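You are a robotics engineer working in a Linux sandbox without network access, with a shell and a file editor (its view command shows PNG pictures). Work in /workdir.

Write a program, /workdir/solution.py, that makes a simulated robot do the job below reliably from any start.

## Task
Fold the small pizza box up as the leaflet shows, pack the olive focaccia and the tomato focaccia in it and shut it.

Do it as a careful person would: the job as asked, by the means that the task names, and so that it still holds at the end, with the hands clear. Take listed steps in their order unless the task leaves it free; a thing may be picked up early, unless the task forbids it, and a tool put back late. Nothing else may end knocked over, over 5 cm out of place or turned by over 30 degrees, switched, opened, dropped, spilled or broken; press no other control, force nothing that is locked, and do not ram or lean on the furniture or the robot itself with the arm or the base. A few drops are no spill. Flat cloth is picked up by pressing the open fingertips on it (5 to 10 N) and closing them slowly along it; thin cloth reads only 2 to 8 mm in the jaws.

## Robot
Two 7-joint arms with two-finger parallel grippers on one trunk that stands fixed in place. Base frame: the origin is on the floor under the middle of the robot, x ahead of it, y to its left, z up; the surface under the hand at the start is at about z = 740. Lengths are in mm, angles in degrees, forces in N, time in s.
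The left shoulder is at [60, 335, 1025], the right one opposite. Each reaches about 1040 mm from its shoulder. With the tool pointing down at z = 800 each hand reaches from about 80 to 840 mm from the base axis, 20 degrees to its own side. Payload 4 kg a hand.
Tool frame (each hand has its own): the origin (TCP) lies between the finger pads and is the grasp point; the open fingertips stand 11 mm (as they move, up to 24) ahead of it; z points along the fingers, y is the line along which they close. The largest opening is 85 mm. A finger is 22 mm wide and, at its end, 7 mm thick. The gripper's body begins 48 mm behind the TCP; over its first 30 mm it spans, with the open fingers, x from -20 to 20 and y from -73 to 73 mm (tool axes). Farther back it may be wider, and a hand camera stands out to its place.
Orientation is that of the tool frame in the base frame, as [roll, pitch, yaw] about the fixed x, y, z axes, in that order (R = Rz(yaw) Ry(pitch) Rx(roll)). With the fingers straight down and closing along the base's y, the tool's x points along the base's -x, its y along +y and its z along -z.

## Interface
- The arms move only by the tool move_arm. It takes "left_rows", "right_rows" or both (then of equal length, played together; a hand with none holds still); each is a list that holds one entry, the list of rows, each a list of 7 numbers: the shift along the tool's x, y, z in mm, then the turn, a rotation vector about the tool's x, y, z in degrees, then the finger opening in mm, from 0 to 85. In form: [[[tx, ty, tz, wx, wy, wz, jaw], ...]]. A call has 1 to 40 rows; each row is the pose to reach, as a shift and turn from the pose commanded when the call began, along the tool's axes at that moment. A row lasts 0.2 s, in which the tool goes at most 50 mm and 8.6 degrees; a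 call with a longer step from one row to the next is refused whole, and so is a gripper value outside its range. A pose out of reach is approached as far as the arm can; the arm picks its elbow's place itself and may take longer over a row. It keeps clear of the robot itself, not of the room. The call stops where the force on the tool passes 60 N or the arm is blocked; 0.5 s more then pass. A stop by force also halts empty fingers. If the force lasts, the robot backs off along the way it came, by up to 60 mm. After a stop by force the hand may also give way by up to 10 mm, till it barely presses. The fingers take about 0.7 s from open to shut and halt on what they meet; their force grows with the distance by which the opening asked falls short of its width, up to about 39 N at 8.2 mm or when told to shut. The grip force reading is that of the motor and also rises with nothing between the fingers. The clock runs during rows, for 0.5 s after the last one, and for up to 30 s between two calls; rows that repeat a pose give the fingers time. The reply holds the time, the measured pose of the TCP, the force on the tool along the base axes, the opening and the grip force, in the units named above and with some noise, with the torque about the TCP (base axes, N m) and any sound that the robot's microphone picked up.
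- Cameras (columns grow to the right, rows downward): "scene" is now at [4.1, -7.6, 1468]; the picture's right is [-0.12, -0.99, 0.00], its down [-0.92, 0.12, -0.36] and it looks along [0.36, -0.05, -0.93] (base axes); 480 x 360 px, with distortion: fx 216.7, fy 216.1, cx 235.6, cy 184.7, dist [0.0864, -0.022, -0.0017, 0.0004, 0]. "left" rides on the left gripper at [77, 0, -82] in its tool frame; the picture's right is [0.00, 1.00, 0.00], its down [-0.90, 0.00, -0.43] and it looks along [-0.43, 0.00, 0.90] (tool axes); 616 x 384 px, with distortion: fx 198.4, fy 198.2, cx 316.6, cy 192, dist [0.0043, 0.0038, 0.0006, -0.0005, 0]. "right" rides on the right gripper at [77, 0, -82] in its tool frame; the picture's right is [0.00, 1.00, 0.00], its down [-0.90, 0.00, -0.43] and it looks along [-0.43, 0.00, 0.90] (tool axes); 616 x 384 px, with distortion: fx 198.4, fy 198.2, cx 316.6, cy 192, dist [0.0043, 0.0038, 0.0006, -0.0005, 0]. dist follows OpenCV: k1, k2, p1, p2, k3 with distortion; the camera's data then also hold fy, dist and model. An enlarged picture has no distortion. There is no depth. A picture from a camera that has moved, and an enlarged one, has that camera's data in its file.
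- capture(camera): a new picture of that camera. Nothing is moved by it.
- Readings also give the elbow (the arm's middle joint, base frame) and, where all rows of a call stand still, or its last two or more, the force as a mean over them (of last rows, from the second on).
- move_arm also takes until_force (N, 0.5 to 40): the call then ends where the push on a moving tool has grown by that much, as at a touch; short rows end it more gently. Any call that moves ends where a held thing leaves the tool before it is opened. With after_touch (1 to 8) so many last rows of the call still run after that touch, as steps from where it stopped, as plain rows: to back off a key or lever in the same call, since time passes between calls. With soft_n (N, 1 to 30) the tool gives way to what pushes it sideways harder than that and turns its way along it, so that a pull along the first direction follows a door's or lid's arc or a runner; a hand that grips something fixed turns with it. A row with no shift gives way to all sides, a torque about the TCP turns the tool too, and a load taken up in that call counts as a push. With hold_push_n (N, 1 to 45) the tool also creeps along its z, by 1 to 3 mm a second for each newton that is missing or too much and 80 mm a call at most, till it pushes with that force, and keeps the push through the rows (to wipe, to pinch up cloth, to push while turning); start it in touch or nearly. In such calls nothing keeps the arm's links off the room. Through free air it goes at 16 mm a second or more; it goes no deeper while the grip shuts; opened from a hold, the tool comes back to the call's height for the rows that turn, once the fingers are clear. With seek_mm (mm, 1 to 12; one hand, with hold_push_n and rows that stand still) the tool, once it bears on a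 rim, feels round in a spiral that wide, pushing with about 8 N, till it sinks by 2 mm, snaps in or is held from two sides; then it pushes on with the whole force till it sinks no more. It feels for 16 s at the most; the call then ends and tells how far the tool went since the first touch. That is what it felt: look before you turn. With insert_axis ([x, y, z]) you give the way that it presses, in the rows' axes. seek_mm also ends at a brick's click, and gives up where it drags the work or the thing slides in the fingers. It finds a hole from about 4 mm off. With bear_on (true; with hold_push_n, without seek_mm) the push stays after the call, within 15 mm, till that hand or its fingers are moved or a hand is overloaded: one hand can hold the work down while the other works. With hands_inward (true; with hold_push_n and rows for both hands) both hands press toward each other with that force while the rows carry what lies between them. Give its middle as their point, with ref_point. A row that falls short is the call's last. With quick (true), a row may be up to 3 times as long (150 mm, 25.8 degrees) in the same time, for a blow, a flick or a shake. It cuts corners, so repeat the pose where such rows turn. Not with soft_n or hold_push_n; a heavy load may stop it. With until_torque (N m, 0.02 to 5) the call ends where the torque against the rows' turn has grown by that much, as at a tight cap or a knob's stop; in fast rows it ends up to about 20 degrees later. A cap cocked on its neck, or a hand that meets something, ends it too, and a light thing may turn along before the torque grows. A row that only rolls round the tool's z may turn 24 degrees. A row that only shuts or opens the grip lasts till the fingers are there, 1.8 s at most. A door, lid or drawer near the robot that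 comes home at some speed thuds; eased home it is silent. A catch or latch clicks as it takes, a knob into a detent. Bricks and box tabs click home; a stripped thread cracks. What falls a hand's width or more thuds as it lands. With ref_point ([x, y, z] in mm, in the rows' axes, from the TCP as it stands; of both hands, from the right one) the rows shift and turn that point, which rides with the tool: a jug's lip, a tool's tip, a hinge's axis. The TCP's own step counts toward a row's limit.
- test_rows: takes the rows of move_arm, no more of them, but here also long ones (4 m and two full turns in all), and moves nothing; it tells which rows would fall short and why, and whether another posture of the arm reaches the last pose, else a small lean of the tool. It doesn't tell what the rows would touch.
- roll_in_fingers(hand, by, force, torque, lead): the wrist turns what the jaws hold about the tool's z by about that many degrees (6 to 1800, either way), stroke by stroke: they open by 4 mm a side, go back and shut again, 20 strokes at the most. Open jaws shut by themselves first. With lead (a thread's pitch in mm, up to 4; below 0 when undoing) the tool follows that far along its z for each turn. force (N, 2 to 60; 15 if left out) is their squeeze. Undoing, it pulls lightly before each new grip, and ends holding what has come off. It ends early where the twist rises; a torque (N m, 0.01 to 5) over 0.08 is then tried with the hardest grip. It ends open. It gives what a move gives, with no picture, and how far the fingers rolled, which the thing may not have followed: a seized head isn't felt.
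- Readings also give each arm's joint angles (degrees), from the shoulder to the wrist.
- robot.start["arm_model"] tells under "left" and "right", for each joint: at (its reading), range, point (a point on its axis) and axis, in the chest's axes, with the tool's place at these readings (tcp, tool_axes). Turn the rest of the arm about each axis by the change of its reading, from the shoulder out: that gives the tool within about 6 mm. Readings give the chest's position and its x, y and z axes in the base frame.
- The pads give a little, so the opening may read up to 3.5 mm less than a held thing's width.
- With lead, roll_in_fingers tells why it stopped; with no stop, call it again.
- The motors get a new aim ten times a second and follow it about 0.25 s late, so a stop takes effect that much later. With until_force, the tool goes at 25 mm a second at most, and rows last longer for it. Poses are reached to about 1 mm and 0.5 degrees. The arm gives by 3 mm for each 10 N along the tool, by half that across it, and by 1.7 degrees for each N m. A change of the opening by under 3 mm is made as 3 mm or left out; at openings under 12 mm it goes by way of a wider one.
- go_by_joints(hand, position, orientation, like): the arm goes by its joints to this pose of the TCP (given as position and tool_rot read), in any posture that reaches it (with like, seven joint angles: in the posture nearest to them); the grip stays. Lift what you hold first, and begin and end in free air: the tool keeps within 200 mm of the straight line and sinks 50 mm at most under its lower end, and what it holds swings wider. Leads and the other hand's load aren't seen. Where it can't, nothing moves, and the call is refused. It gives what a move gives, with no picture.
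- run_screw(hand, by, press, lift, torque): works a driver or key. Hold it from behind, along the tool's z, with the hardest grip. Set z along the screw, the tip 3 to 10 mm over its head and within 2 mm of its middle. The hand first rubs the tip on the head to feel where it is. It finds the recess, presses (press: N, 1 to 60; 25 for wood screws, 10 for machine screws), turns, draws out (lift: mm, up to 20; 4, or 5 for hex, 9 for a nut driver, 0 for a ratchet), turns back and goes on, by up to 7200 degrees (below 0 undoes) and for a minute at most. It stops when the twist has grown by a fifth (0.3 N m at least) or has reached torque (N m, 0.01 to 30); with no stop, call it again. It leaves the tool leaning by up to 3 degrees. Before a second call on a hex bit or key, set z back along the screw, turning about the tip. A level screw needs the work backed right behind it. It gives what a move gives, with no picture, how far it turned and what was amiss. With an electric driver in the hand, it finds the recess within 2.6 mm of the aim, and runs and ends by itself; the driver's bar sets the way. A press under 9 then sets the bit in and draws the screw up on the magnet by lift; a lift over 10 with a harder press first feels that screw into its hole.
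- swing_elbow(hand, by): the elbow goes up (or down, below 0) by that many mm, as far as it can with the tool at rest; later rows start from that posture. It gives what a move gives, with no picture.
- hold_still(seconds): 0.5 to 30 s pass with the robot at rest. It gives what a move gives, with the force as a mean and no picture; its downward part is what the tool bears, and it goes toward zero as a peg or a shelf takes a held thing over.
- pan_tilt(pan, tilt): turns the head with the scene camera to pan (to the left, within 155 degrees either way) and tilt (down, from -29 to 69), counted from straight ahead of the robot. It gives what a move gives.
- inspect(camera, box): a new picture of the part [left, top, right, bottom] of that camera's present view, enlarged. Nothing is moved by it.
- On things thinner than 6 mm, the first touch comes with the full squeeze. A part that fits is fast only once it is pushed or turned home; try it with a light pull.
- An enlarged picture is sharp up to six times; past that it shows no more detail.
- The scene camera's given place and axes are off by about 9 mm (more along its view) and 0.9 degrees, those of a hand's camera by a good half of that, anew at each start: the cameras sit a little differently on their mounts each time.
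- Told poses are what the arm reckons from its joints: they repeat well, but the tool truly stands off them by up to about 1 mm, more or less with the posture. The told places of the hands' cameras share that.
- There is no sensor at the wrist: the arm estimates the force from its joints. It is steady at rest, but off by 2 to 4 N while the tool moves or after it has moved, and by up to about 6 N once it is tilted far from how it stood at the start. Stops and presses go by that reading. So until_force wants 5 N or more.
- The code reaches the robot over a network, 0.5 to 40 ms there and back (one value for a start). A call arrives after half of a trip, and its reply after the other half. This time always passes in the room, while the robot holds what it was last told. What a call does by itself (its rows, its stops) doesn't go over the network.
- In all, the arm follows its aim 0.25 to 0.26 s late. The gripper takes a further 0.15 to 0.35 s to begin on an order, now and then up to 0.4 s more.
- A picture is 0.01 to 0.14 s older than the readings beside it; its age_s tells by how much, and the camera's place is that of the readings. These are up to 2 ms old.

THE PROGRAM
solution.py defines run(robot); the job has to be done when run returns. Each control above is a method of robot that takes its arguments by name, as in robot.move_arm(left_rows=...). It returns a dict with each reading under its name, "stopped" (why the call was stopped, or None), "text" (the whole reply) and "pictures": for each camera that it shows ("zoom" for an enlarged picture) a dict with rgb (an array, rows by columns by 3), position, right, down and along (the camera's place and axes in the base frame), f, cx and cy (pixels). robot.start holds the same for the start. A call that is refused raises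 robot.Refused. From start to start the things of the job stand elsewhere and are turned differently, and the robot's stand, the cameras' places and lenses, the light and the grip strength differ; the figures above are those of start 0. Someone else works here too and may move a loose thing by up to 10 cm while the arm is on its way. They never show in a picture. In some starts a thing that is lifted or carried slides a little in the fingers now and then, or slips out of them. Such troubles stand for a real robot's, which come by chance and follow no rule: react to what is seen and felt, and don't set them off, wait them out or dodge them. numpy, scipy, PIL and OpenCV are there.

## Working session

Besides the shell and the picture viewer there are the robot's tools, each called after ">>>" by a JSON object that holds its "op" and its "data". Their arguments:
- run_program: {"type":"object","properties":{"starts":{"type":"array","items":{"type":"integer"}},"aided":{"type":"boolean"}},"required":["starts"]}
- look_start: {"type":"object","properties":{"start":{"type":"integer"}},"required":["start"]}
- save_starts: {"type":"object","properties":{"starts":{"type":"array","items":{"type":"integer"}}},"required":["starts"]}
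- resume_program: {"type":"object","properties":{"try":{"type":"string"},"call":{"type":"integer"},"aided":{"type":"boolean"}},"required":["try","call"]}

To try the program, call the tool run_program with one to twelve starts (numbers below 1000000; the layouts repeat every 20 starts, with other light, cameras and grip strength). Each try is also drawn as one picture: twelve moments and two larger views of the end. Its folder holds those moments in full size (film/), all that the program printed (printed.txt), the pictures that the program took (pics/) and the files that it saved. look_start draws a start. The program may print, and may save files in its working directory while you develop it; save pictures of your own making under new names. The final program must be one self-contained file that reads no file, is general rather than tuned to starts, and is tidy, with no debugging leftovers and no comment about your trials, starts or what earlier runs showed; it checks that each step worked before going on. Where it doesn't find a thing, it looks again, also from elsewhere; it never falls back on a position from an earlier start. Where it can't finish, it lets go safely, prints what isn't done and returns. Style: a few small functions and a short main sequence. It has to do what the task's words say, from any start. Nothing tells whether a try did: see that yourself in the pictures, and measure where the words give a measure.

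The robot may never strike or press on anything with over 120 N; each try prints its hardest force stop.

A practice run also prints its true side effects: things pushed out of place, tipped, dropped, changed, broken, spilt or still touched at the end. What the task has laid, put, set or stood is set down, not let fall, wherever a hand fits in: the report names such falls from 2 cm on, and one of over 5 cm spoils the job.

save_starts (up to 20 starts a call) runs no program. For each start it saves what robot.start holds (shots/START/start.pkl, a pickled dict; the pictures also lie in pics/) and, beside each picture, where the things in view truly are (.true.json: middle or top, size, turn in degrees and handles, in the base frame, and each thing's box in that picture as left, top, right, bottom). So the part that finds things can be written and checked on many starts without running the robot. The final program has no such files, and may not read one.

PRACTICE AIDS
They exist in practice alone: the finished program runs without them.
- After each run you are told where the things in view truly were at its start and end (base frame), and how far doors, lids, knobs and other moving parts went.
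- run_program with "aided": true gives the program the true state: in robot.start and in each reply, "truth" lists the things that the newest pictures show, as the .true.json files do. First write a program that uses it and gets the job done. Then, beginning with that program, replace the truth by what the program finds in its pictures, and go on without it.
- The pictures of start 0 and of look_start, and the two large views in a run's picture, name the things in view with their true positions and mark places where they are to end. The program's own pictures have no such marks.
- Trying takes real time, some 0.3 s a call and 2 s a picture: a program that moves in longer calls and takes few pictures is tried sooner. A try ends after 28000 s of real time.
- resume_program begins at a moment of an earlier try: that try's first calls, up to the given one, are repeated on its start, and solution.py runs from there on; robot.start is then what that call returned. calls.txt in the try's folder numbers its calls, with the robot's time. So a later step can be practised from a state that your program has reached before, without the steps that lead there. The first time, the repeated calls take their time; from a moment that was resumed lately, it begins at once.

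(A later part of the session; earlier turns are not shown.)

```bash
cd /workdir; cat src/a_geom.py; cat src/c_vision.py
```

```text
"""Fold the small pizza box, pack the two focaccias in it and shut it.

Box frame: origin on the table under the middle of the base, X toward the right side, Y toward the lid.
A waypoint is a pair (tool pose, finger opening); None keeps what was last commanded.
Folded card springs back by about half, so panels that must stand alone are creased well past square.
"""
import cv2
import numpy as np
from scipy import ndimage
from scipy.optimize import least_squares
from scipy.spatial.transform import Rotation

TABLE = 740.
CARD = 3.
FOCACCIA_HEIGHT = 19.
HANDS = ('left', 'right')
SIDE = {-1: 'left', 1: 'right'}
SHOULDER = {'left': np.array([60., 335., 1025.]), 'right': np.array([60., -335., 1025.])}
BASE = np.eye(4)


class Snag(Exception):
    """A step did not go as planned."""


# ---------------------------------------------------------------- geometry

def sin(degrees):
    return np.sin(np.radians(degrees))


def cos(degrees):
    return np.cos(np.radians(degrees))


def unit(vector):
    return np.asarray(vector, float) / np.linalg.norm(vector)


def spin(axis, degrees):
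    return Rotation.from_rotvec(unit(axis) * np.radians(degrees)).as_matrix()


def pose(position, rotation=np.eye(3)):
    matrix = np.eye(4)
    matrix[:3, :3], matrix[:3, 3] = rotation, position
    return matrix


def planar(x, y, yaw, z=0.):
    return pose([x, y, z], spin([0, 0, 1], yaw))


def place_of(frame):
    """The x, y and yaw of a frame that lies flat."""
    return np.array([*frame[:2, 3], np.degrees(np.arctan2(frame[1, 0], frame[0, 0]))])


def apply(frame, points):
    return np.asarray(points, float) @ frame[:3, :3].T + frame[:3, 3]


def mirrored(half):
    return half + [(-x, y) for x, y in reversed(half)]


# Panel: (parent, point of the hinge, direction away from the hinge, outline), as the blank lies flat.
PANELS = {
    'base': (None, (0, 0), (1, 0), mirrored([(89, -81), (89, 82)])),
    'front wall': ('base', (0, -81), (0, -1), mirrored([(90.5, -81), (90.5, -130)])),
    'wall top': ('front wall', (0, -130), (0, -1), mirrored([(87, -130), (87, -137)])),
    'inner wall': ('wall top', (0, -137), (0, -1), mirrored([(87, -137), (83.5, -185), (66, -188)])),
    'back wall': ('base', (0, 82), (0, 1), mirrored([(90.5, 82), (90.5, 131)])),
    'lid': ('back wall', (0, 131), (0, 1), mirrored([(84.5, 131), (84.5, 284)])),
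    'lid flap': ('lid', (0, 284), (0, 1), mirrored([(79.5, 284), (67.5, 324.5)])),
}
PANELS.update({
    f'{side} {name}': (parent.format(side), (s * hinge[0], hinge[1]), (s * away[0], away[1]),
                       [(s * x, y) for x, y in outline])
    for s, side in SIDE.items() for name, parent, hinge, away, outline in (
        ('side', 'base', (89, 0), (1, 0), [(89, -78), (138.5, -78), (138.5, 78.5), (89, 78.5)]),
        ('front ear', '{} side', (0, -78), (0, -1),
         [(92, -78), (136.5, -78), (136.5, -118), (127.5, -137.5), (92, -137.5)]),
        ('back ear', '{} side', (0, 78.5), (0, 1),
         [(92.5, 78.5), (136, 78.5), (136, 114), (126, 134.5), (92.5, 134.5)]),
        ('lid wing', 'lid', (84.5, 0), (1, 0),
         [(84.5, 137), (91, 138), (98.5, 142), (109.5, 153), (117.5, 165), (125.3, 182), (125.3, 261), (84.5, 277)]))})


def slabs(box, folds):
    """The corners of both faces of every panel, for a box frame and the angles of its creases."""
    frames, corners = {None: box}, []
    for name, (parent, hinge, away, outline) in PANELS.items():
        pivot = np.array([*hinge, CARD / 2])
        frames[name] = frames[parent] @ pose(pivot, spin([away[1], -away[0], 0], folds.get(name, 0))) @ pose(-pivot)
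        corners.append(apply(frames[name], [[(x, y, z) for x, y in outline] for z in (0, CARD)]))
    return corners


def lid_point(wall, lid, along, inward=0.):
    """A point of the lid in the box frame, for the angles of the back wall and the lid."""
    slope = wall + lid
    return np.array([0, 82 + 49 * cos(wall) + along * cos(slope) - inward * sin(slope),
                     CARD / 2 + 49 * sin(wall) + along * sin(slope) + inward * cos(slope)])


# ---------------------------------------------------------------- seeing

CELL = 4.
MAP_CORNER, MAP_SHAPE = np.array([-100., -600.]), (330, 380)


def map_points(z):
    """The base-frame points of the table map, at height z."""
    x, y = np.indices(MAP_SHAPE) * CELL + MAP_CORNER[:, None, None]
    return np.dstack([x, y, np.full_like(x, z)])


def fill(shape, polygons):
    """A mask of the convex hulls of point sets given as (column, row)."""
    mask = np.zeros(shape, np.uint8)
    for points in polygons:
        cv2.fillConvexPoly(mask, cv2.convexHull(np.int32(np.round(points.reshape(-1, 2) * 16))), 1, shift=4)
    return mask


def sample(image, pixels):
    return ndimage.map_coordinates(image, [pixels[..., 1], pixels[..., 0]], order=1)


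class View:
    """A picture, with its colours measured against the white of the table."""

    def __init__(self, picture, mount=BASE):
        self.told = pose(picture['position'], np.column_stack([picture[k] for k in ('right', 'down', 'along')]))
        self.frame = self.told @ mount
        self.lens = np.array([[picture['f'], 0, picture['cx']], [0, picture.get('fy', picture['f']), picture['cy']],
                              [0, 0, 1]])
        rgb = cv2.undistort(np.asarray(picture['rgb']), self.lens, np.array(picture.get('dist', [0.] * 5)))
        rgb = cv2.GaussianBlur(rgb.astype(np.float32), (0, 0), .7) + 2
        rgb /= np.median(rgb[rgb[..., 2] >= np.percentile(rgb[..., 2], 80)], axis=0)
        self.light = rgb[..., 0]
        self.brown = np.log(rgb[..., 0] / rgb[..., 2])
        self.red = np.log(rgb[..., 0] / rgb[..., 1])
        self.clear = ndimage.minimum_filter(self.light, 3) > .22
        # +1 on card, -1 on the bare table, 0 where a finger or something dark is in the way.
        self.card = np.clip(self.brown / .15 - 1.4, -1, 1) * self.clear

    def project(self, points, frame=None):
        seen = apply(np.linalg.inv(self.frame if frame is None else frame), points) @ self.lens.T
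        return seen[..., :2] / np.maximum(seen[..., 2:], 1)

    def silhouette(self, corners):
        return fill(self.card.shape, [self.project(slab) for slab in corners])

    def shadow(self, points):
        """Where points appear on the table, in cells of the table map as (column, row)."""
        eye = self.frame[:3, 3]
        on_table = eye + (points - eye) * (eye[2] - TABLE) / (eye[2] - points[..., 2:])
        return ((on_table[..., :2] - MAP_CORNER) / CELL)[..., ::-1]

    def on_map(self, image, z=TABLE):
        return sample(image.astype(np.float32), self.project(map_points(z)))


def search_box(views, box, folds, reach, turns):
    """The place within reach of box, turned by one of turns, where its silhouette covers the most card."""
    maps = [view.on_map(view.card * (view.brown < .62)) for view in views]
    shifts = np.hypot(*(np.indices(MAP_SHAPE) - np.array(MAP_SHAPE)[:, None, None] // 2)) * CELL
    found = []
    for turn in turns:
        corners, score = slabs(box @ planar(0, 0, turn), folds), 0
        for view, card in zip(views, maps):
            inside = fill(MAP_SHAPE, [view.shadow(slab) for slab in corners])
            pattern = 2. * inside - cv2.dilate(inside, np.ones((13, 13)))
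            score = score + cv2.filter2D(card, -1, pattern, borderType=cv2.BORDER_CONSTANT)
        cell = np.unravel_index(np.argmax(np.where(shifts <= reach, score, -np.inf)), MAP_SHAPE)
        found.append((score[cell], turn, *((cell - np.array(MAP_SHAPE) // 2) * CELL)))
    _, turn, dx, dy = max(found)
    return pose([dx, dy, 0]) @ box @ planar(0, 0, turn)


def outline_points(view, corners):
    """Points on the edges of the silhouette, with the outward direction in the picture at each."""
    points, normals = [], []
    for slab in corners:
        middle = view.project(slab.mean(axis=(0, 1)))
        for start, end in zip(slab.swapaxes(0, 1), np.roll(slab, -1, 1).swapaxes(0, 1)):
            count = int(np.linalg.norm(end[0] - start[0]) / 6)
            first, last = view.project([start[0], end[0]])
            normal = unit((last - first)[::-1] * [1, -1] + 1e-9)
            normal *= np.sign(normal @ (first - middle))
            face = np.argmax(view.project((start + end) / 2) @ normal)
            points += list(np.linspace(start[face], end[face], count + 2)[1:-1])
            normals += [normal] * count
    points, normals = np.array(points), np.array(normals)
    ahead = view.project(points)[:, None] + normals[:, None] * np.array([2.5, 4, 6])[:, None]
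    free = sample(view.silhouette(corners), ahead).max(axis=1) == 0
    return points[free], normals[free]


def find_edges(view, corners, reach):
    """Outline points, their normals and the pixels within reach where the card really ends."""
    points, normals = outline_points(view, corners)
    offsets = np.arange(-reach - 3, reach + 3.1, .5)
    lines = view.project(points)[:, None] + normals[:, None] * offsets[:, None]
    brown = sample(np.minimum(view.brown, .45), lines)
    drop = -ndimage.gaussian_filter1d(brown, 2, order=1)
    rows, peak = np.arange(len(points)), 6 + np.argmax(drop[:, 6:-6], axis=1)
    before, at, after = (drop[rows, peak + k] for k in (-1, 0, 1))
    exact = offsets[peak] + .25 * (before - after) / np.minimum(before - 2 * at + after, -1e-6)
    clear = sample(view.clear.astype(np.float32), lines)
    good = ((brown[rows, peak - 6] > .28) & (brown[rows, peak + 6] < .2) & (at >= np.maximum(before, after))
            & (clear[rows, peak - 6] * clear[rows, peak + 6] > .99))
    return points[good], normals[good], (view.project(points) + normals * exact[:, None])[good]


def nudge(values):
    return pose(values[:3], Rotation.from_rotvec(values[3:], degrees=True).as_matrix())


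def fit_box(views, box, folds, cameras=()):
    """Refine the box frame on its edges; returns it with the number of edge points that agree.

    cameras lists groups of views taken by one camera, whose seat on its mount is then fitted as well.
    """
    for reach in (12, 6, 3):
        edges = [find_edges(view, slabs(box, folds), reach) for view in views]

        def frames(values):
            seats = {view: nudge(seat) for seat, group in zip(values[3:].reshape(-1, 6), cameras) for view in group}
            return [view.told @ seats[view] if view in seats else view.frame for view in views]

        def misses(values):
            moved = box @ planar(*values[:3]) @ np.linalg.inv(box)
            gaps = [np.sum((view.project(apply(moved, points), frame) - pixels) * normals, axis=1)
                    for view, frame, (points, normals, pixels) in zip(views, frames(values), edges)]
            return np.concatenate([*gaps, values[:3] / 100, (values[3:].reshape(-1, 2, 3) * [[.15], [1]]).ravel()])

        fit = least_squares(misses, np.zeros(3 + 6 * len(cameras)), loss='cauchy', f_scale=reach / 4)
        box = box @ planar(*fit.x[:3])
        for view, frame in zip(views, frames(fit.x)):
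            view.frame = frame
    return box, int(np.sum(np.abs(fit.fun) < 1.5))


def read_fold(views, box, folds, name, angles):
    """The one of angles at which the named crease makes the silhouette fit the pictures best."""
    def score(angle):
        corners = slabs(box, {**folds, name: angle})
        return sum(np.sum(view.card * view.silhouette(corners)) for view in views) - abs(angle - folds.get(name, 0)) / 4
    return max(angles, key=score)


def patches(mask, smallest, largest):
    """The cells of each connected patch of a mask whose size lies between the limits."""
    labels, count = ndimage.label(mask)
    sizes = np.bincount(labels.ravel(), minlength=count + 1)
    return [labels == k for k in range(1, count + 1) if smallest <= sizes[k] <= largest]


def find_table_edge(view):
    white = view.on_map(view.clear & (view.brown < .2) & (view.light > .55)) > .5
    white = ndimage.binary_opening(white, np.ones((10, 1)))
    x, y = map_points(TABLE)[:, 0, 0], map_points(TABLE)[0, :, 1]
    return float(np.median(x[np.argmax(white & (x > 150)[:, None], axis=0)][(y > -250) & (y < 450)]))


def find_leaflet(view, edge):
    """The frame at the middle of the leaflet's lower edge, from the dark drawings in its lowest row, or None."""
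    points = map_points(TABLE + 43)
    dark = view.on_map((view.brown > .45) & (view.light > .16) & (view.light < .62), TABLE + 43) > .5
    dark = ndimage.binary_opening(dark & (points[..., 0] > edge + 120), np.ones((5, 5)))
    spots = sorted((points[patch].mean(axis=0)[:2] for patch in patches(dark, 120, 700)), key=lambda spot: spot[1])
    for square in spots:
        for drawing in spots:
            along = square - drawing
            if 138 < np.linalg.norm(along) < 168 and unit(along)[1] < -.8:
                return planar(*square, np.degrees(np.arctan2(along[1], along[0])), TABLE) @ pose([-127, -22, 0])
    return None


def find_focaccias(view, top, around, reach):
    """Frames (Y lengthwise) of the focaccias near a point whose tops lie at that height, with their toppings."""
    offsets = np.dstack([*np.meshgrid(*[np.arange(-reach, reach, 1.5)] * 2), np.zeros([int(np.ceil(2 * reach / 1.5))] * 2)])
    points = offsets + [*around[:2], top]
    pixels = view.project(points)
    brown, light, red = (sample(image, pixels) for image in (view.brown, view.light, view.red))
    crust = ndimage.binary_opening(ndimage.binary_fill_holes((brown > .68) & (light > .5)), np.ones((5, 5)))
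    found = []
    for patch in patches(crust, 1400, 3800):
        middle, size, turn = cv2.minAreaRect(np.float32(points[patch][:, :2]))
        if 36 < min(size) < 70 and 92 < max(size) < 135:
            topping = 'tomato' if np.mean(red[patch] > .65) > .03 else 'olive'
            found.append((topping, planar(*middle, turn if size[0] < size[1] else turn + 90, top)))
    return found
```

```bash
cd /workdir; cat dev/lib.py; cat dev/steps.py
```

```text
import json
import numpy as np
import cv2
from PIL import Image
from scipy.spatial.transform import Rotation as Rot, Slerp

def pose(p, R):
    T = np.eye(4); T[:3, :3] = R; T[:3, 3] = p
    return T
def unit(v):
    v = np.asarray(v, float); return v / np.linalg.norm(v)
def aim(z, x):
    """tool rotation with fingers along z and camera side toward x"""
    z = unit(z); x = np.asarray(x, float); x = unit(x - z * (x @ z))
    return np.column_stack([x, np.cross(z, x), z])
def rotv(axis, deg):
    return Rot.from_rotvec(unit(axis) * np.radians(deg)).as_matrix()

class Count:
    def __init__(s, robot, n): s.robot, s.n, s.start, s.Refused = robot, n, robot.start, robot.Refused
    def __getattr__(s, name):
        def call(**kw):
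            s.n += 1
            return getattr(s.robot, name)(**kw)
        return call

class Bot:
    def __init__(s, robot):
        s.r = Count(robot, RESUME.get('n', 0)); s.last = robot.start; s.truth = {}
        s.cmd = {h: s.meas(h) for h in ('left', 'right')}
        s.jaw = {h: min(85., s.last[h + '_opening']) for h in ('left', 'right')}
        s.note(robot.start); s.n = 0
        if 'cmd' in RESUME: s.cmd, s.jaw = {h: np.array(v) for h, v in RESUME['cmd'].items()}, RESUME['jaw']
    def log(s):
        with open('cmdlog.txt', 'a') as f: f.write(json.dumps({'n': s.r.n, 'cmd': {h: v.tolist() for h, v in s.cmd.items()}, 'jaw': s.jaw}) + '\n')
    def note(s, r):
        s.last = {**s.last, **r}
        for t in r.get('truth') or []:
            s.truth[t['name'].replace('small pizza box ', '')] = t
        return r
    def meas(s, h):
        return pose(s.last[h + '_position'], Rot.from_euler('xyz', s.last[h + '_tool_rot'], degrees=True).as_matrix())
    def force(s, h): return np.array(s.last[h + '_contact_force'])
    def go(s, left=None, right=None, step=40., turn=8., **kw):
        """left/right: list of (T, jaw) waypoints (same count)"""
        ways = {h: w for h, w in (('left', left), ('right', right)) if w is not None}
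        n = max(len(w) for w in ways.values())
        path = {h: [] for h in ways}; cur = {h: (s.cmd[h], s.jaw[h]) for h in ways}
        for i in range(n):
            nxt = {h: w[min(i, len(w) - 1)] for h, w in ways.items()}
            nxt = {h: (cur[h][0] if T is None else T, cur[h][1] if j is None else j) for h, (T, j) in nxt.items()}
            k = 1
            for h in ways:
                A, B = cur[h][0], nxt[h][0]
                k = max(k, np.ceil(np.linalg.norm(B[:3, 3] - A[:3, 3]) / step - 1e-6), np.ceil(np.degrees(Rot.from_matrix(A[:3, :3].T @ B[:3, :3]).magnitude()) / turn - 1e-6))
            for h in ways:
                (A, ja), (B, jb) = cur[h], nxt[h]
                w = Rot.from_matrix(A[:3, :3].T @ B[:3, :3]).as_rotvec()
                for t in np.arange(1, k + 1) / k:
                    path[h].append((pose(A[:3, 3] + t * (B[:3, 3] - A[:3, 3]), A[:3, :3] @ Rot.from_rotvec(w * t).as_matrix()), jb))
            cur = nxt
        m = len(next(iter(path.values())))
        i = 0
        while i < m:
            j = min(m, i + 40)
            for h in ways:
                for q in range(i, j):
                    if Rot.from_matrix(s.cmd[h][:3, :3].T @ path[h][q][0][:3, :3]).magnitude() > 2.9:
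                        j = min(j, q); break
            args = {h + '_rows': [[s.row(h, T, jw) for T, jw in path[h][i:j]]] for h in ways}
            r = s.note(s.r.move_arm(**args, **kw))
            for h in ways: s.cmd[h], s.jaw[h] = path[h][j - 1]
            short = [l for l in r['text'].split('\n') if 'reach' in l or 'short' in l]
            if short:
                print('   SHORT', short)
                for h in ways: s.cmd[h] = s.meas(h)
                break
            before = dict(s.cmd)
            if r['stopped'] or 'hold_push_n' in kw or 'soft_n' in kw:
                for h in s.cmd if r['stopped'] else ways: s.cmd[h] = s.meas(h)
            if r['stopped'] and 'held thing left' in r['stopped']:
                k = i + int(r['stopped'].split('row ')[1].split()[0]) - 1
                print('   (left tool)')
                return s.go(**{h: path[h][k:] if h in ways else [(before[h], None)] for h in s.cmd}, step=step, turn=turn, **kw)
            if r['stopped']:
                if 'changed by as much' not in r['stopped']: print('   stopped:', r['stopped'])
                break
            i = j
        s.log()
        return s.last
    def row(s, h, T, jaw):
        D = np.linalg.inv(s.cmd[h]) @ T
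        return [float(x) for x in (*D[:3, 3], *np.degrees(Rot.from_matrix(D[:3, :3]).as_rotvec()), jaw)]
    def one(s, h, way, **kw): return s.go(**{h: way}, **kw)
    def box(s):
        t = s.truth['small pizza box']
        a, b = s.truth.get('left side'), s.truth.get('right side')
        return pose([*t['centre'][:2], 740.], rotv([0, 0, 1], t['yaw']))
    def angles(s):
        return ' '.join(f"{''.join(w[0] for w in n.split()).upper()}={t['now']:.0f}" for n, t in sorted(s.truth.items()) if abs(t.get('now', 0)) > 1)
    def say(s, tag, hands='lr'):
        b = s.truth.get('small pizza box', {})
        now = {'box': f"{[int(v) for v in b.get('centre')]},{b.get('yaw'):.0f},{b.get('tilt')}", **dict(a.split('=') for a in s.angles().split())}
        old = getattr(s, 'said', {}); s.said = now
        out = f"{s.r.n}[{tag}] " + ' '.join(f"{k}={now.get(k, 0)}" for k in {**old, **now} if old.get(k) != now.get(k))
        for h in ('left', 'right'):
            if h[0] in hands:
                e = s.meas(h)[:3, 3] - s.cmd[h][:3, 3]
                out += f" |{h[0]} F={s.force(h).round().astype(int).tolist()}" + (f" e={e.round().astype(int).tolist()}" if np.abs(e).max() > 1.5 else '')
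        print(out.replace(', ', ','))
        extra = [l for l in s.last['text'].split('\n') if not l.startswith(('time_s', 'left_', 'right_', 'chest', 'head pan', 'left joints allow', 'right joints allow', 'stopped in')) and 'cx and cy' not in l]
        if extra: print('     TEXT', extra)
    def zoom(s, P, half=130, cam='scene', name=None):
        if not hasattr(s, 'scene'): s.scene = s.note(s.r.capture(camera='scene'))['pictures']['scene']
        p = s.scene if cam == 'scene' else s.note(s.r.capture(camera=cam))['pictures'][cam]
        d = np.array(P, float) - p['position']; z = d @ p['along']
        u, v = p['cx'] + p['f'] * (d @ p['right']) / z, p['cy'] + p['f'] * (d @ p['down']) / z
        w = p['f'] * half / z
        H, W = p['rgb'].shape[:2]
        r = s.note(s.r.inspect(camera=cam, box=[int(max(0, u - w * 1.33)), int(max(0, v - w)), int(min(W, u + w * 1.33)), int(min(H, v + w))]))
        return r['pictures']['zoom']

def tip(o): return 24 - (56.7 - np.sqrt(57 ** 2 - (o / 2 - 5.5) ** 2))
def put(B, R, local, P):
    """pose with tool rotation R (box axes) such that the tool point `local` is at box point P"""
    return B @ pose(np.asarray(P, float) - R @ np.asarray(local, float), R)
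def shift(T, d):
    T = T.copy(); T[:3, 3] += d; return T
S = lambda a: np.sin(np.radians(a))
C = lambda a: np.cos(np.radians(a))
def refresh(b):
    b.note(b.r.capture(camera='scene'))
def away(b):
    b.r.pan_tilt(pan=-150, tilt=-20)
def jgo(b, h, T, like=None):
    kw = {'like': like} if like else {}
    r = b.note(b.r.go_by_joints(hand=h, position=[float(v) for v in T[:3, 3]], orientation=[float(v) for v in Rot.from_matrix(T[:3, :3]).as_euler('xyz', degrees=True)], **kw))
    b.cmd[h] = T if not r['stopped'] else b.meas(h)
    print(h, [round(v) for v in r[h + '_joint angles']], r['stopped'] or '')
def resync(b, up=70):
    b.go(**{h: [(shift(b.cmd[h], [0, 0, up]), None)] * 3 for h in ('left', 'right')})
    for h in b.cmd: b.cmd[h] = b.meas(h)
    refresh(b)

HAND = {1: 'right', -1: 'left'}
def lean(toward, deg, camera):
    """tool rotation (box axes): pointing down, its wrist leaning toward the direction `toward` (x, y)"""
    t = unit([*toward, 0])
    return aim(-t * S(deg) - np.array([0, 0, C(deg)]), [*camera, 0])
def pad(R, toward, jaw):
    """tool point: tip edge of the pad of the finger that lies toward (x, y)"""
    return np.array([0, np.sign(R[:2, 1] @ toward) * jaw / 2, tip(jaw)])
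def pad_at(B, R, toward, jaw, P): return (put(B, R, pad(R, toward, jaw), P), jaw)
def tips_at(B, R, jaw, P): return (put(B, R, [0, 0, tip(jaw)], P), jaw)
SHOULDER = {'left': np.array([60, 335.]), 'right': np.array([60, -335.])}
def pressed(h, w, depth):
    T, jaw = w
    back = unit([*(SHOULDER[h] - T[:2, 3]), 0])
    return (shift(T, back * .25 * depth - [0, 0, depth]), jaw)
def rise(b, h, z=880):
    T = b.cmd[h].copy(); T[2, 3] = max(T[2, 3], z); return (T, None)

def side_hold(B, s, z, x=5):
    return tips_at(B, lean([-s, 0], 22, [-s, 0]), 70, [s * x, 0, z])
def press(b, h, at, force, bias=(0, 0, 0)):
    b.one(h, [at(8), pressed(h, at(5), 10)], step=7)
    depth = np.clip(10 * force / max(b.force(h)[2], 8), 6, 28)
    T, jaw = pressed(h, at(5), depth)
    b.one(h, [(shift(T, bias), jaw)], step=5)

def fold_side(b, B, s, deep=()):
    h, o = HAND[s], HAND[-s]
    def W(x, z, t=5): return pad_at(B, lean([s, 0], t, [0, 1]), [s, 0], 50, [s * x, 0, z])
    def arc(a, pre, dz, t=5): return W(89 + 49.5 * C(a) - pre, 49.5 * S(a) + dz, t)
    b.go(**{h: [rise(b, h), W(147, 120), W(147, 25)], o: [rise(b, o), side_hold(B, s, 120), side_hold(B, s, 25)]})
    press(b, o, lambda z: side_hold(B, s, z), 35, B[:3, 0] * s * 3)
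    b.one(h, [W(147, 6), W(147, -3.5)], step=7)
    b.one(h, [W(124.5, -3.5)], step=5)
    b.one(h, [arc(a, 14, -3.5) for a in range(4, 45, 4)])
    b.say('lifted')
    b.one(h, [W(146, 24), W(146, 2)], step=12)
    b.one(h, [W(131, 2)] + [arc(a, 8, -14) for a in range(26, 67, 8)] + [W(88, 31, 8), W(78, 28, 14), W(63, 25, 24)], step=7)
    b.say('over', h[0])
    for z in deep:
        b.one(h, [W(57, z, 24)], step=4)
        b.say(f'deep {z}', h[0])
    b.one(h, [W(60, 20, 24), W(80, 32, 22), W(116, 34, 22), W(135, 75, 22)], step=14)
    b.say('side', '')

def fold_ears(b, B, s, phi=82):
    h = HAND[s]
    u, n = np.array([s * C(phi), 0, S(phi)]), np.array([-s * S(phi), 0, C(phi)])
    for e in (-1, 1):
        def W(a, up=17, r=42):
            R = lean([s, 0], np.interp(a, [0, 100], [30, 3]), [0, 1])
            return tips_at(B, R, 0, np.array([s * 89, e * (78 + r * C(a)), 1.5]) + n * r * S(a) + u * up)
        b.one(h, [W(-42, 80), W(-42, 24)], step=25)
        b.one(h, [W(-20, 20), W(0, 18)] + [W(a) for a in (25, 50, 75, 100, 125)], step=10)
        b.one(h, [W(100), W(70), W(40, 22), W(35, 80)], step=18)
    b.say('ears', '')

def front_hold(B, z, y=40):
    return tips_at(B, lean([0, 1], 15, [0, 1]), 50, [0, y, z])

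def front_tool(t, side=0):
    return rotv([0, 1, 0], side) @ lean([0, -1], t, [-1, 0])

def curl_front(b, B):
    h, o = 'right', 'left'
    def W(y, z, t=5, jaw=50): return pad_at(B, front_tool(t), [0, -1], jaw, [0, -81 + y, z])
    b.go(**{h: [rise(b, h), (shift(W(-114, 140)[0], B[:3, 0] * 160), 50), W(-114, 140)], o: [rise(b, o)]})
    b.go(**{h: [W(-114, 100), W(-114, 25)], o: [front_hold(B, 140), front_hold(B, 25)]})
    press(b, o, lambda z: front_hold(B, z), 35, B[:3, 1] * -3)
    b.one(h, [W(-114, 6), W(-114, -3.5)], step=7)
    b.one(h, [W(-90, -3.5)], step=5)
    b.one(h, [W(-88, 12), W(-82, 24), W(-77, 31)], step=4)
    b.say('curled', 'r')
    b.one(h, [W(-112, 24), W(-112, 0)], step=12)
    b.say('released', '')
    for g in (((-98, 0), (-93, 6), (-87, 14)), ((-80, 25), (-70, 34)), ((-59, 40), (-46, 42), (-37, 40)), ((-62, 25), (-70, 11)), ((-48, 11),), ((-38, 11),), ((-28, 11),)):
        b.one(h, [W(*p) for p in g], step=6)
        b.say(f'curl {g[-1]}', 'r')
    b.one(h, [W(-55, 14), W(-80, 15, 15)], step=14)
    b.say('curl rest', '')

def roll_front(b, B):
    h = 'right'
    def W(y, z, t, jaw=85): return pad_at(B, front_tool(t), [0, -1], jaw, [0, -81 + y, z])
    def arc(a):
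        return W(-56 * C(a + 6) + np.interp(a, [0, 45, 88], [9, 5, -4]), 56 * S(a + 6) - np.interp(a, [0, 88], [4, 11]), np.interp(a, [0, 88], [15, 33]))
    b.one(h, [W(-80, 15, 15), W(-68, 2, 15), W(-62, 1, 15)], step=8)
    b.one(h, [arc(0)], step=5)
    b.say('at corner', 'r')
    for g in ((5, 10, 15, 20), (28, 36, 44), (52, 60, 68), (76, 82, 88)):
        b.one(h, [arc(a) for a in g], step=8)
        b.say('raise', 'r')
    for p in ((-3, 46, 33, 44), (-9, 42, 18, 40), (-9, 35, 8, 34), (-7, 28, 0, 30)):
        b.one(h, [W(*p)] * 2, step=6)
        b.say(f'roll {p} {b.last[h + "_opening"]:.0f}', 'r')

def lock_front(b, B):
    h = 'right'
    def W(z, t, jaw, ask=None):
        y = -1.5 + min(0, (52 - z) * S(t) / C(t))
        return (pad_at(B, front_tool(t), [0, -1], jaw, [0, -81 + y, z])[0], jaw if ask is None else ask)
    for p in ((22, -12, 30), (22, -12, 22), (22, -12, 16, 10), (22, -6, 13, 5), (22, 0, 9, 0), (22, 5, 9, 0), (22, 0, 9, 0), (12, 0, 9, 0)):
        b.one(h, [W(*p)] * 3, step=6)
        b.say(f'lock {p} {b.last[h + "_opening"]:.0f}', 'r')
    b.one(h, [(None, 30)]); b.one(h, [W(80, 0, 30)], step=20)
    b.say('locked', '')

def drag(b, B, G):
    def at(B, s, z):
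        P = B @ [s * 114, 0, z, 1]
        back = unit([*(SHOULDER[HAND[s]] - P[:2]), 0])
        return tips_at(np.eye(4), lean(back[:2], 10, [1, -s]), 0, P[:3])
    b.go(**{HAND[s]: [rise(b, HAND[s]), at(B, s, 100), at(B, s, 20)] for s in (1, -1)})
    b.go(**{HAND[s]: [at(B, s, 8), at(B, s, -1)] for s in (1, -1)}, step=7)
    b.say('drag on')
    w = Rot.from_matrix(B[:3, :3].T @ G[:3, :3]).as_rotvec()
    path = [pose(B[:3, 3] + t * (G[:3, 3] - B[:3, 3]), B[:3, :3] @ Rot.from_rotvec(w * t).as_matrix()) for t in np.linspace(0, 1, 13)[1:]]
    b.go(**{HAND[s]: [at(T, s, -1) for T in path] for s in (1, -1)}, step=12)
    b.say('dragged')
    b.go(**{HAND[s]: [at(G, s, 100)] for s in (1, -1)}, step=25)
```

```bash
cd /workdir; cat dev/lid.py; for f in dev/m3.py dev/m4.py dev/m5.py dev/m6.py dev/e11.py dev/e13.py dev/mk.sh; do echo "### $f"; cat $f; done
```

```text
def frame(B, x, y, deg): return B @ pose([x, y, 0], rotv([0, 0, 1], deg))
def cam_in(F, d):
    """camera direction d (base frame) in the frame F, snapped to +-y"""
    return [0, np.sign(F[:2, 1] @ np.asarray(d, float))]
def out(w, d): return (shift(w[0], d), w[1])

def fold_flat(b, F, h, o, w, top, cam_h, hold, deep=(), wait=0):
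    """F: origin on the hinge, x outward along the panel"""
    cam = cam_in(F, cam_h)
    def W(x, z, t=5): return pad_at(F, lean([1, 0], t, cam), [1, 0], 50, [x, 0, z])
    def arc(a, pre, dz): return W(w * C(a) - pre, w * S(a) + dz)
    def over(a): return W(.68 * w * C(a + 6), 1.5 + .68 * w * S(a + 6), np.interp(a, [90, 135], [8, 24]))
    b.go(**{h: [rise(b, h), W(w + 9, 120), W(w + 9, 25)], o: [rise(b, o), hold(120), hold(25)]})
    press(b, o, hold, 35, F[:3, 0] * 3)
    b.one(h, [W(w + 9, 6), W(w + 9, -3.5)], step=7)
    b.one(h, [W(w - 14, -3.5)], step=5)
    b.one(h, [arc(a, 14, -3.5) for a in range(4, 45, 4)])
    b.say('lifted', '')
    b.one(h, [W(w + 8, 20), W(w + 8, 2)], step=12)
    b.one(h, [W(w - 7, 2)] + [arc(a, 8, -12) for a in range(26, 67, 8)] + [over(a) for a in np.linspace(85, top, 6)], step=7)
    b.say('over', h[0])
    for z in deep:
        b.one(h, [W(-.68 * w, z, 24)], step=4)
        b.say(f'deep {z}', h[0])
    if wait: b.note(b.r.hold_still(seconds=wait)); b.say('waited', h[0])
    b.one(h, ([over(130)] if deep else []) + [W(0, .68 * w, 12), W(27, .68 * w, 12), W(36, 75, 0)], step=14)
    b.say('rest', '')

def move_tray(b, B, G):
    h = 'right'
    def W(B, z, jaw): return tips_at(B, front_tool(0), jaw, [0, -77.5, z])
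    b.go(right=[rise(b, h), W(B, 130, 40), W(B, 25, 40)], left=[rise(b, 'left', 950)])
    b.one(h, [(W(B, 25, 9)[0], 0)] * 4)
    b.one(h, [(W(G, 26, 9)[0], 0)] * 2, step=20)
    b.say('moved', 'r')
    b.one(h, [(None, 40)] * 2); b.one(h, [W(G, 130, 40)])

def lid_point(beta, lam, l, d=0):
    a = beta + lam
    return np.array([0, 82 + 49 * C(beta) + l * C(a) - d * S(a), 1.5 + 49 * S(beta) + l * S(a) + d * C(a)])

def back_ear(b, B, s, wait):
    h, o = HAND[s], HAND[-s]
    def W(a, z=22, r=42): return tips_at(B, lean([s, 0], 3, [0, 1]), 0, [s * (89 - r * S(a)), 78 + r * C(a), z])
    def hold(z): return tips_at(B, lean([-s, 0], 25, [-s, 0]), 16, [-s * 25, -5, z])
    b.go(**{h: [rise(b, h), W(45, 120), W(45)], o: [rise(b, o), hold(120), hold(25)]})
    press(b, o, hold, 15)
    b.one(h, [W(a) for a in range(60, 151, 15)], step=10)
    if wait: b.note(b.r.hold_still(seconds=wait))
    b.say('ear', h[0])
    b.one(h, [W(a) for a in (125, 100, 75, 55)] + [W(50, 90)], step=18)
    b.say('ear rest', '')

def raise_back(b, B):
    def hold(z): return tips_at(B, lean([.35, -1], 22, [1, 0]), 16, [5, 22, z])
    def W(a, jaw=0, r=14):
        t = -3 + .4 * a
        P = lid_point(a, min(a / 4, 12), 153) + r * np.array([0, -S(t), C(t)]) + [-10, 0, 0]
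        return tips_at(B, rotv([1, 0, 0], t) @ lean([-1, 0], 15, [-1, 0]), jaw, P)
    b.go(left=[rise(b, 'left'), W(0, 80, 80), W(0, 80, 22)], right=[rise(b, 'right'), hold(120), hold(25)])
    press(b, 'right', hold, 30)
    b.one('left', [(W(0)[0], 0)] * 5)
    b.say(f'pinched {b.last["left_opening"]:.1f}', 'l')
    for g in (range(5, 21, 5), range(25, 41, 5), range(45, 66, 5), range(70, 91, 5)):
        b.one('left', [W(a) for a in g])
        b.say('raise', 'l')
        if b.truth['back wall']['now'] < g[-1] - 30: raise SystemExit
    b.note(b.r.hold_still(seconds=10))
    b.one('left', [W(a) for a in range(85, 49, -5)])
    b.one('left', [(None, 60)] * 3); b.one('left', [W(50, 60, 70)])
    b.say('back rest', '')

def shut(b, B, beta, lam):
    def hold(z): return (put(B, front_tool(0, 60), [-11, 0, tip(0)], [68, -77.5, 49 + z]), 0)
    def A(P, t, finger=-1):
        R = lean([0, 1], t, [-1, 0])
        return (put(B, R, pad(R, [0, finger], 85) * [1, 1.165 if finger < 0 else 1, 1], P), 85)
    def behind(beta, lam, t, gap=6): return A(lid_point(beta, lam, 153) + [0, gap, -18], t)
    def vee(t, y=83.5): return A([0, y, 40], t, 1)
    turn = tips_at(B, lean([1, 0], 10, [0, 1]), 0, [120, -90, 140])
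    far = behind(beta, lam, 0, 45)
    b.go(right=[rise(b, 'right'), turn, hold(60), hold(25)], left=[rise(b, 'left', 1010), out(far, [0, 0, 110])])
    b.say('over wall', '')
    press(b, 'right', hold, 20)
    b.say('wall top', 'r')
    b.one('left', [far])
    b.one('left', [behind(beta, lam, 0), behind(58, 12, 3), behind(70, 17, 8), behind(80, 22, 12)], step=15)
    b.say('upright', 'l')
    for be, la, t in ((84, 32, 16), (85, 42, 20), (85, 52, 22), (85, 60, 24)):
        b.one('left', [A(lid_point(be, la, 132, -2), t)], step=10)
        b.say('down', 'l')
        if b.force('left')[2] > 12: return
    b.one('left', [A(lid_point(85, 62, 76, -2), 33), vee(33, 97), vee(32, 82)], step=10)
    b.say('vee', 'l')
    def F(y, z, t=6): return (put(B, lean([0, -1], t, [0, -1]), [-11, 0, tip(30)], [0, y, z]), 30)
    b.one('right', [hold(20), out(hold(40), B[:3, 1] * -50), tips_at(B, front_tool(0, 10), 30, [60, -150, 90]), F(-125, 85)], step=25)
    b.say('hand off', '')
    b.zoom((B @ [0, 0, 60, 1])[:3], 120)
    for g in ((F(-100, 84), F(-88, 78), F(-78, 70)), (F(-68, 63), F(-56, 59))):
        b.one('right', list(g), step=6)
        b.say('flap')
    for t, y in ((27, -60), (22, -63), (17, -66), (12, -68), (7, -69)):
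        b.go(left=[vee(t, 82)], right=[F(y, 59)], turn=2.5)
        b.say('tuck')
    b.one('right', [F(-90, 62), F(-90, 110)], step=15)
    b.say('flap off', 'l')
    b.go(left=[vee(20, 90), out(vee(20, 100), [0, 0, 100])], right=[F(-35, 110), F(-35, 70)], step=20)
    b.say('left off', '')
    b.one('right', [F(-35, 55), F(-35, 42)], step=5)
    b.say('pressed', 'r')
    b.one('right', [F(-35, 60), F(-35, 120)], step=10)
    b.say('free', '')
    b.note(b.r.hold_still(seconds=5)); b.say('later', '')

def pack(b, name, x):
    refresh(b); I = np.eye(4); B = b.box()
    t = b.truth[name]; c = t['centre']; a = (t['yaw'] + 90 + 90) % 180 - 90
    def W(z, jaw): return (tips_at(I, lean([1, 0], 0, [C(a), S(a)]), 44, [c[0], c[1], z])[0], jaw)
    def P(z, jaw): return (tips_at(B, lean([1, 0], 0, [0, 1]), 44, [x, 3, z])[0], jaw)
    b.one('right', [rise(b, 'right'), W(850, 66), W(790, 66), W(756, 66)], step=30)
    b.one('right', [W(756, 42)] * 5)
    b.one('right', [W(815, 42), P(75, 42), P(20, 42)], step=20)
    b.one('right', [P(10.5, 42)], step=5)
    b.say('placed', 'r')
    b.one('right', [P(10.5, 52)] * 4); b.one('right', [P(100, 52)], step=20)
    b.say('packed', '')
### dev/m3.py

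def run(robot):
    b = Bot(robot)
    resync(b, 40)
    B = b.box(); c = B[:3, 3]
    press(b, 'right', lambda z: side_hold(B, -1, z), 15)
    fold_ears(b, b.box(), -1)
    B = b.box()
    b.go(left=[rise(b, 'left'), side_hold(B, 1, 120), side_hold(B, 1, 25)], right=[rise(b, 'right'), tips_at(B, lean([1, 0], 22, [0, 1]), 0, [140, -118, 120])])
    press(b, 'left', lambda z: side_hold(B, 1, z), 15)
    fold_ears(b, B, 1)
    raise_front(b, b.box())
    roll_front(b, b.box())
    b.go(left=[rise(b, 'left'), (shift(front_hold(B, 200, 0)[0], [0, 200, 0]), None)], right=[(shift(b.cmd['right'], [0, 0, 60]), None), (shift(b.cmd['right'], [0, -200, 60]), None)])
    b.zoom(c + [0, 0, 20], 120)
    b.say('end')
### dev/m4.py

def run(robot):
    b = Bot(robot)
    refresh(b)
    B = b.box(); c = B[:3, 3]
    b.go(left=[front_hold(B, 40)] * 3, right=[(None, None)])
    for h in b.cmd: b.cmd[h] = b.meas(h)
    press(b, 'left', lambda z: front_hold(B, z), 35, B[:3, 1] * -3)
    roll_front(b, b.box())
    lock_front(b, b.box())
    b.go(left=[rise(b, 'left'), (shift(front_hold(B, 200, 0)[0], [0, 200, 0]), None)], right=[(shift(b.cmd['right'], [0, 0, 60]), None), (shift(b.cmd['right'], [0, -200, 60]), None)])
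    b.zoom(c + [0, 0, 20], 120)
    b.say('end')
### dev/m5.py

def run(robot):
    b = Bot(robot)
    refresh(b)
    for s in (1, -1):
        B = b.box()
        fold_flat(b, frame(B, s * 84.5, 222, 90 - 90 * s), HAND[s], HAND[-s], 40.8, 140, [1, 0], lambda z: tips_at(B, lean([-s, 0], 22, [-s, 0]), 70, [-s * 10, 222, z]), (8, 2, -4), 0 if s > 0 else 20)
    B = b.box()
    fold_flat(b, frame(B, 0, 284, 90), 'left', 'right', 40.5, 115, [0, 1], lambda z: tips_at(B, lean([.6, -1], 30, [1, 0]), 40, [10, 175, z]))
    raise_back(b, b.box())
    shut(b, b.box(), b.truth['back wall']['now'], b.truth['lid']['now'])
    b.zoom((B @ [0, 0, 50, 1])[:3], 120)
### dev/m6.py

def run(robot):
    b = Bot(robot)
    refresh(b)
    B = b.box()
    b.go(left=[rise(b, 'left')], right=[rise(b, 'right')])
    b.go(left=[tips_at(B, lean([-1, 0], 25, [-1, 0]), 40, [-60, 0, 140])], right=[tips_at(B, lean([1, 0], 3, [0, 1]), 0, [110, 100, 140])])
    back_ear(b, b.box(), 1, 1.5)
    back_ear(b, b.box(), -1, 1.5)
    raise_back(b, b.box())
    b.go(left=[rise(b, 'left', 1010), out(rise(b, 'left', 1010), [-80, 150, 0])], right=[rise(b, 'right')])
    pack(b, 'tomato focaccia', -35); pack(b, 'olive focaccia', 35)
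    refresh(b)
    shut(b, b.box(), b.truth['back wall']['now'], b.truth['lid']['now'])
    b.zoom((B @ [0, 0, 50, 1])[:3], 120)
### dev/e11.py

def run(robot):
    b = Bot(robot)
    B = b.box(); c = B[:3, 3]
    jgo(b, 'left', side_hold(B, 1, 200, -80)[0], [0, 30, 0, 90, 0, 60, -110])
    jgo(b, 'right', tips_at(B, lean([1, 0], 3, [0, 1]), 85, [150, 0, 200])[0], [0, 30, 0, 90, 0, 60, -30])
    refresh(b)
    fold_side(b, b.box(), 1, (16, 8, 0, -8))
    fold_side(b, b.box(), -1, (16, 8, 0, -8, -16))
    b.zoom(c + [0, 0, 20], 120)
    b.say('end')
### dev/e13.py

def drag2(b, B, G, pts, depth):
    def at(B, h, z):
        P = B @ [*pts[h], z, 1]
        back = unit([*(SHOULDER[h] - P[:2]), 0])
        return tips_at(np.eye(4), lean(back[:2], 10, [1, 1 if h == 'left' else -1]), 0, P[:3])
    b.go(**{h: [rise(b, h), at(B, h, 100), at(B, h, 20)] for h in pts})
    b.go(**{h: [at(B, h, 8), at(B, h, depth)] for h in pts}, step=7)
    b.say('on')
    w = Rot.from_matrix(B[:3, :3].T @ G[:3, :3]).as_rotvec()
    path = [pose(B[:3, 3] + t * (G[:3, 3] - B[:3, 3]), B[:3, :3] @ Rot.from_rotvec(w * t).as_matrix()) for t in np.linspace(0, 1, 9)[1:]]
    b.go(**{h: [at(T, h, depth) for T in path] for h in pts}, step=15)
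    b.say('dragged')
    b.go(**{h: [at(G, h, 60)] for h in pts}, step=25)
    b.say(f'off; wanted {G[:2, 3].round()} {np.degrees(np.arctan2(G[1, 0], G[0, 0])):.0f}', '')

def run(robot):
    b = Bot(robot)
    diag = {'left': (-60, 200), 'right': (60, -30)}; side = {'left': (-114, 0), 'right': (114, 0)}; ends = {'left': (-105, 220), 'right': (114, -40)}
    for pts, d, turn, depth in ((diag, (0, 0), 25, -1), (side, (0, 0), 25, -1), (ends, (0, 0), -25, -1), (diag, (60, 0), 0, -1), (diag, (-60, 0), 0, 1.5), (diag, (0, 0), 25, 1.5)):
        B = b.box()
        drag2(b, B, shift(frame(B, 0, 0, turn), [*d, 0]), pts, depth)
### dev/mk.sh
#!/bin/bash
cd /workdir
python3 - "$R" > /tmp/res.py <<'P'
import sys,glob,json
r={}
if sys.argv[1]:
    run,n=sys.argv[1].split(':'); n=int(n); r={'n':n}
    for f in glob.glob(f'/workdir/runs/{int(run):03d}_*/cmdlog.txt'):
        for l in open(f):
            d=json.loads(l)
            if d['n']<=n: r={**d,'n':n}
    print('cmd found' if 'cmd' in r else 'NO cmd', file=sys.stderr)
print('RESUME =',r)
P
cat /tmp/res.py dev/lib.py "$@" > solution.py; python3 -m py_compile solution.py
```

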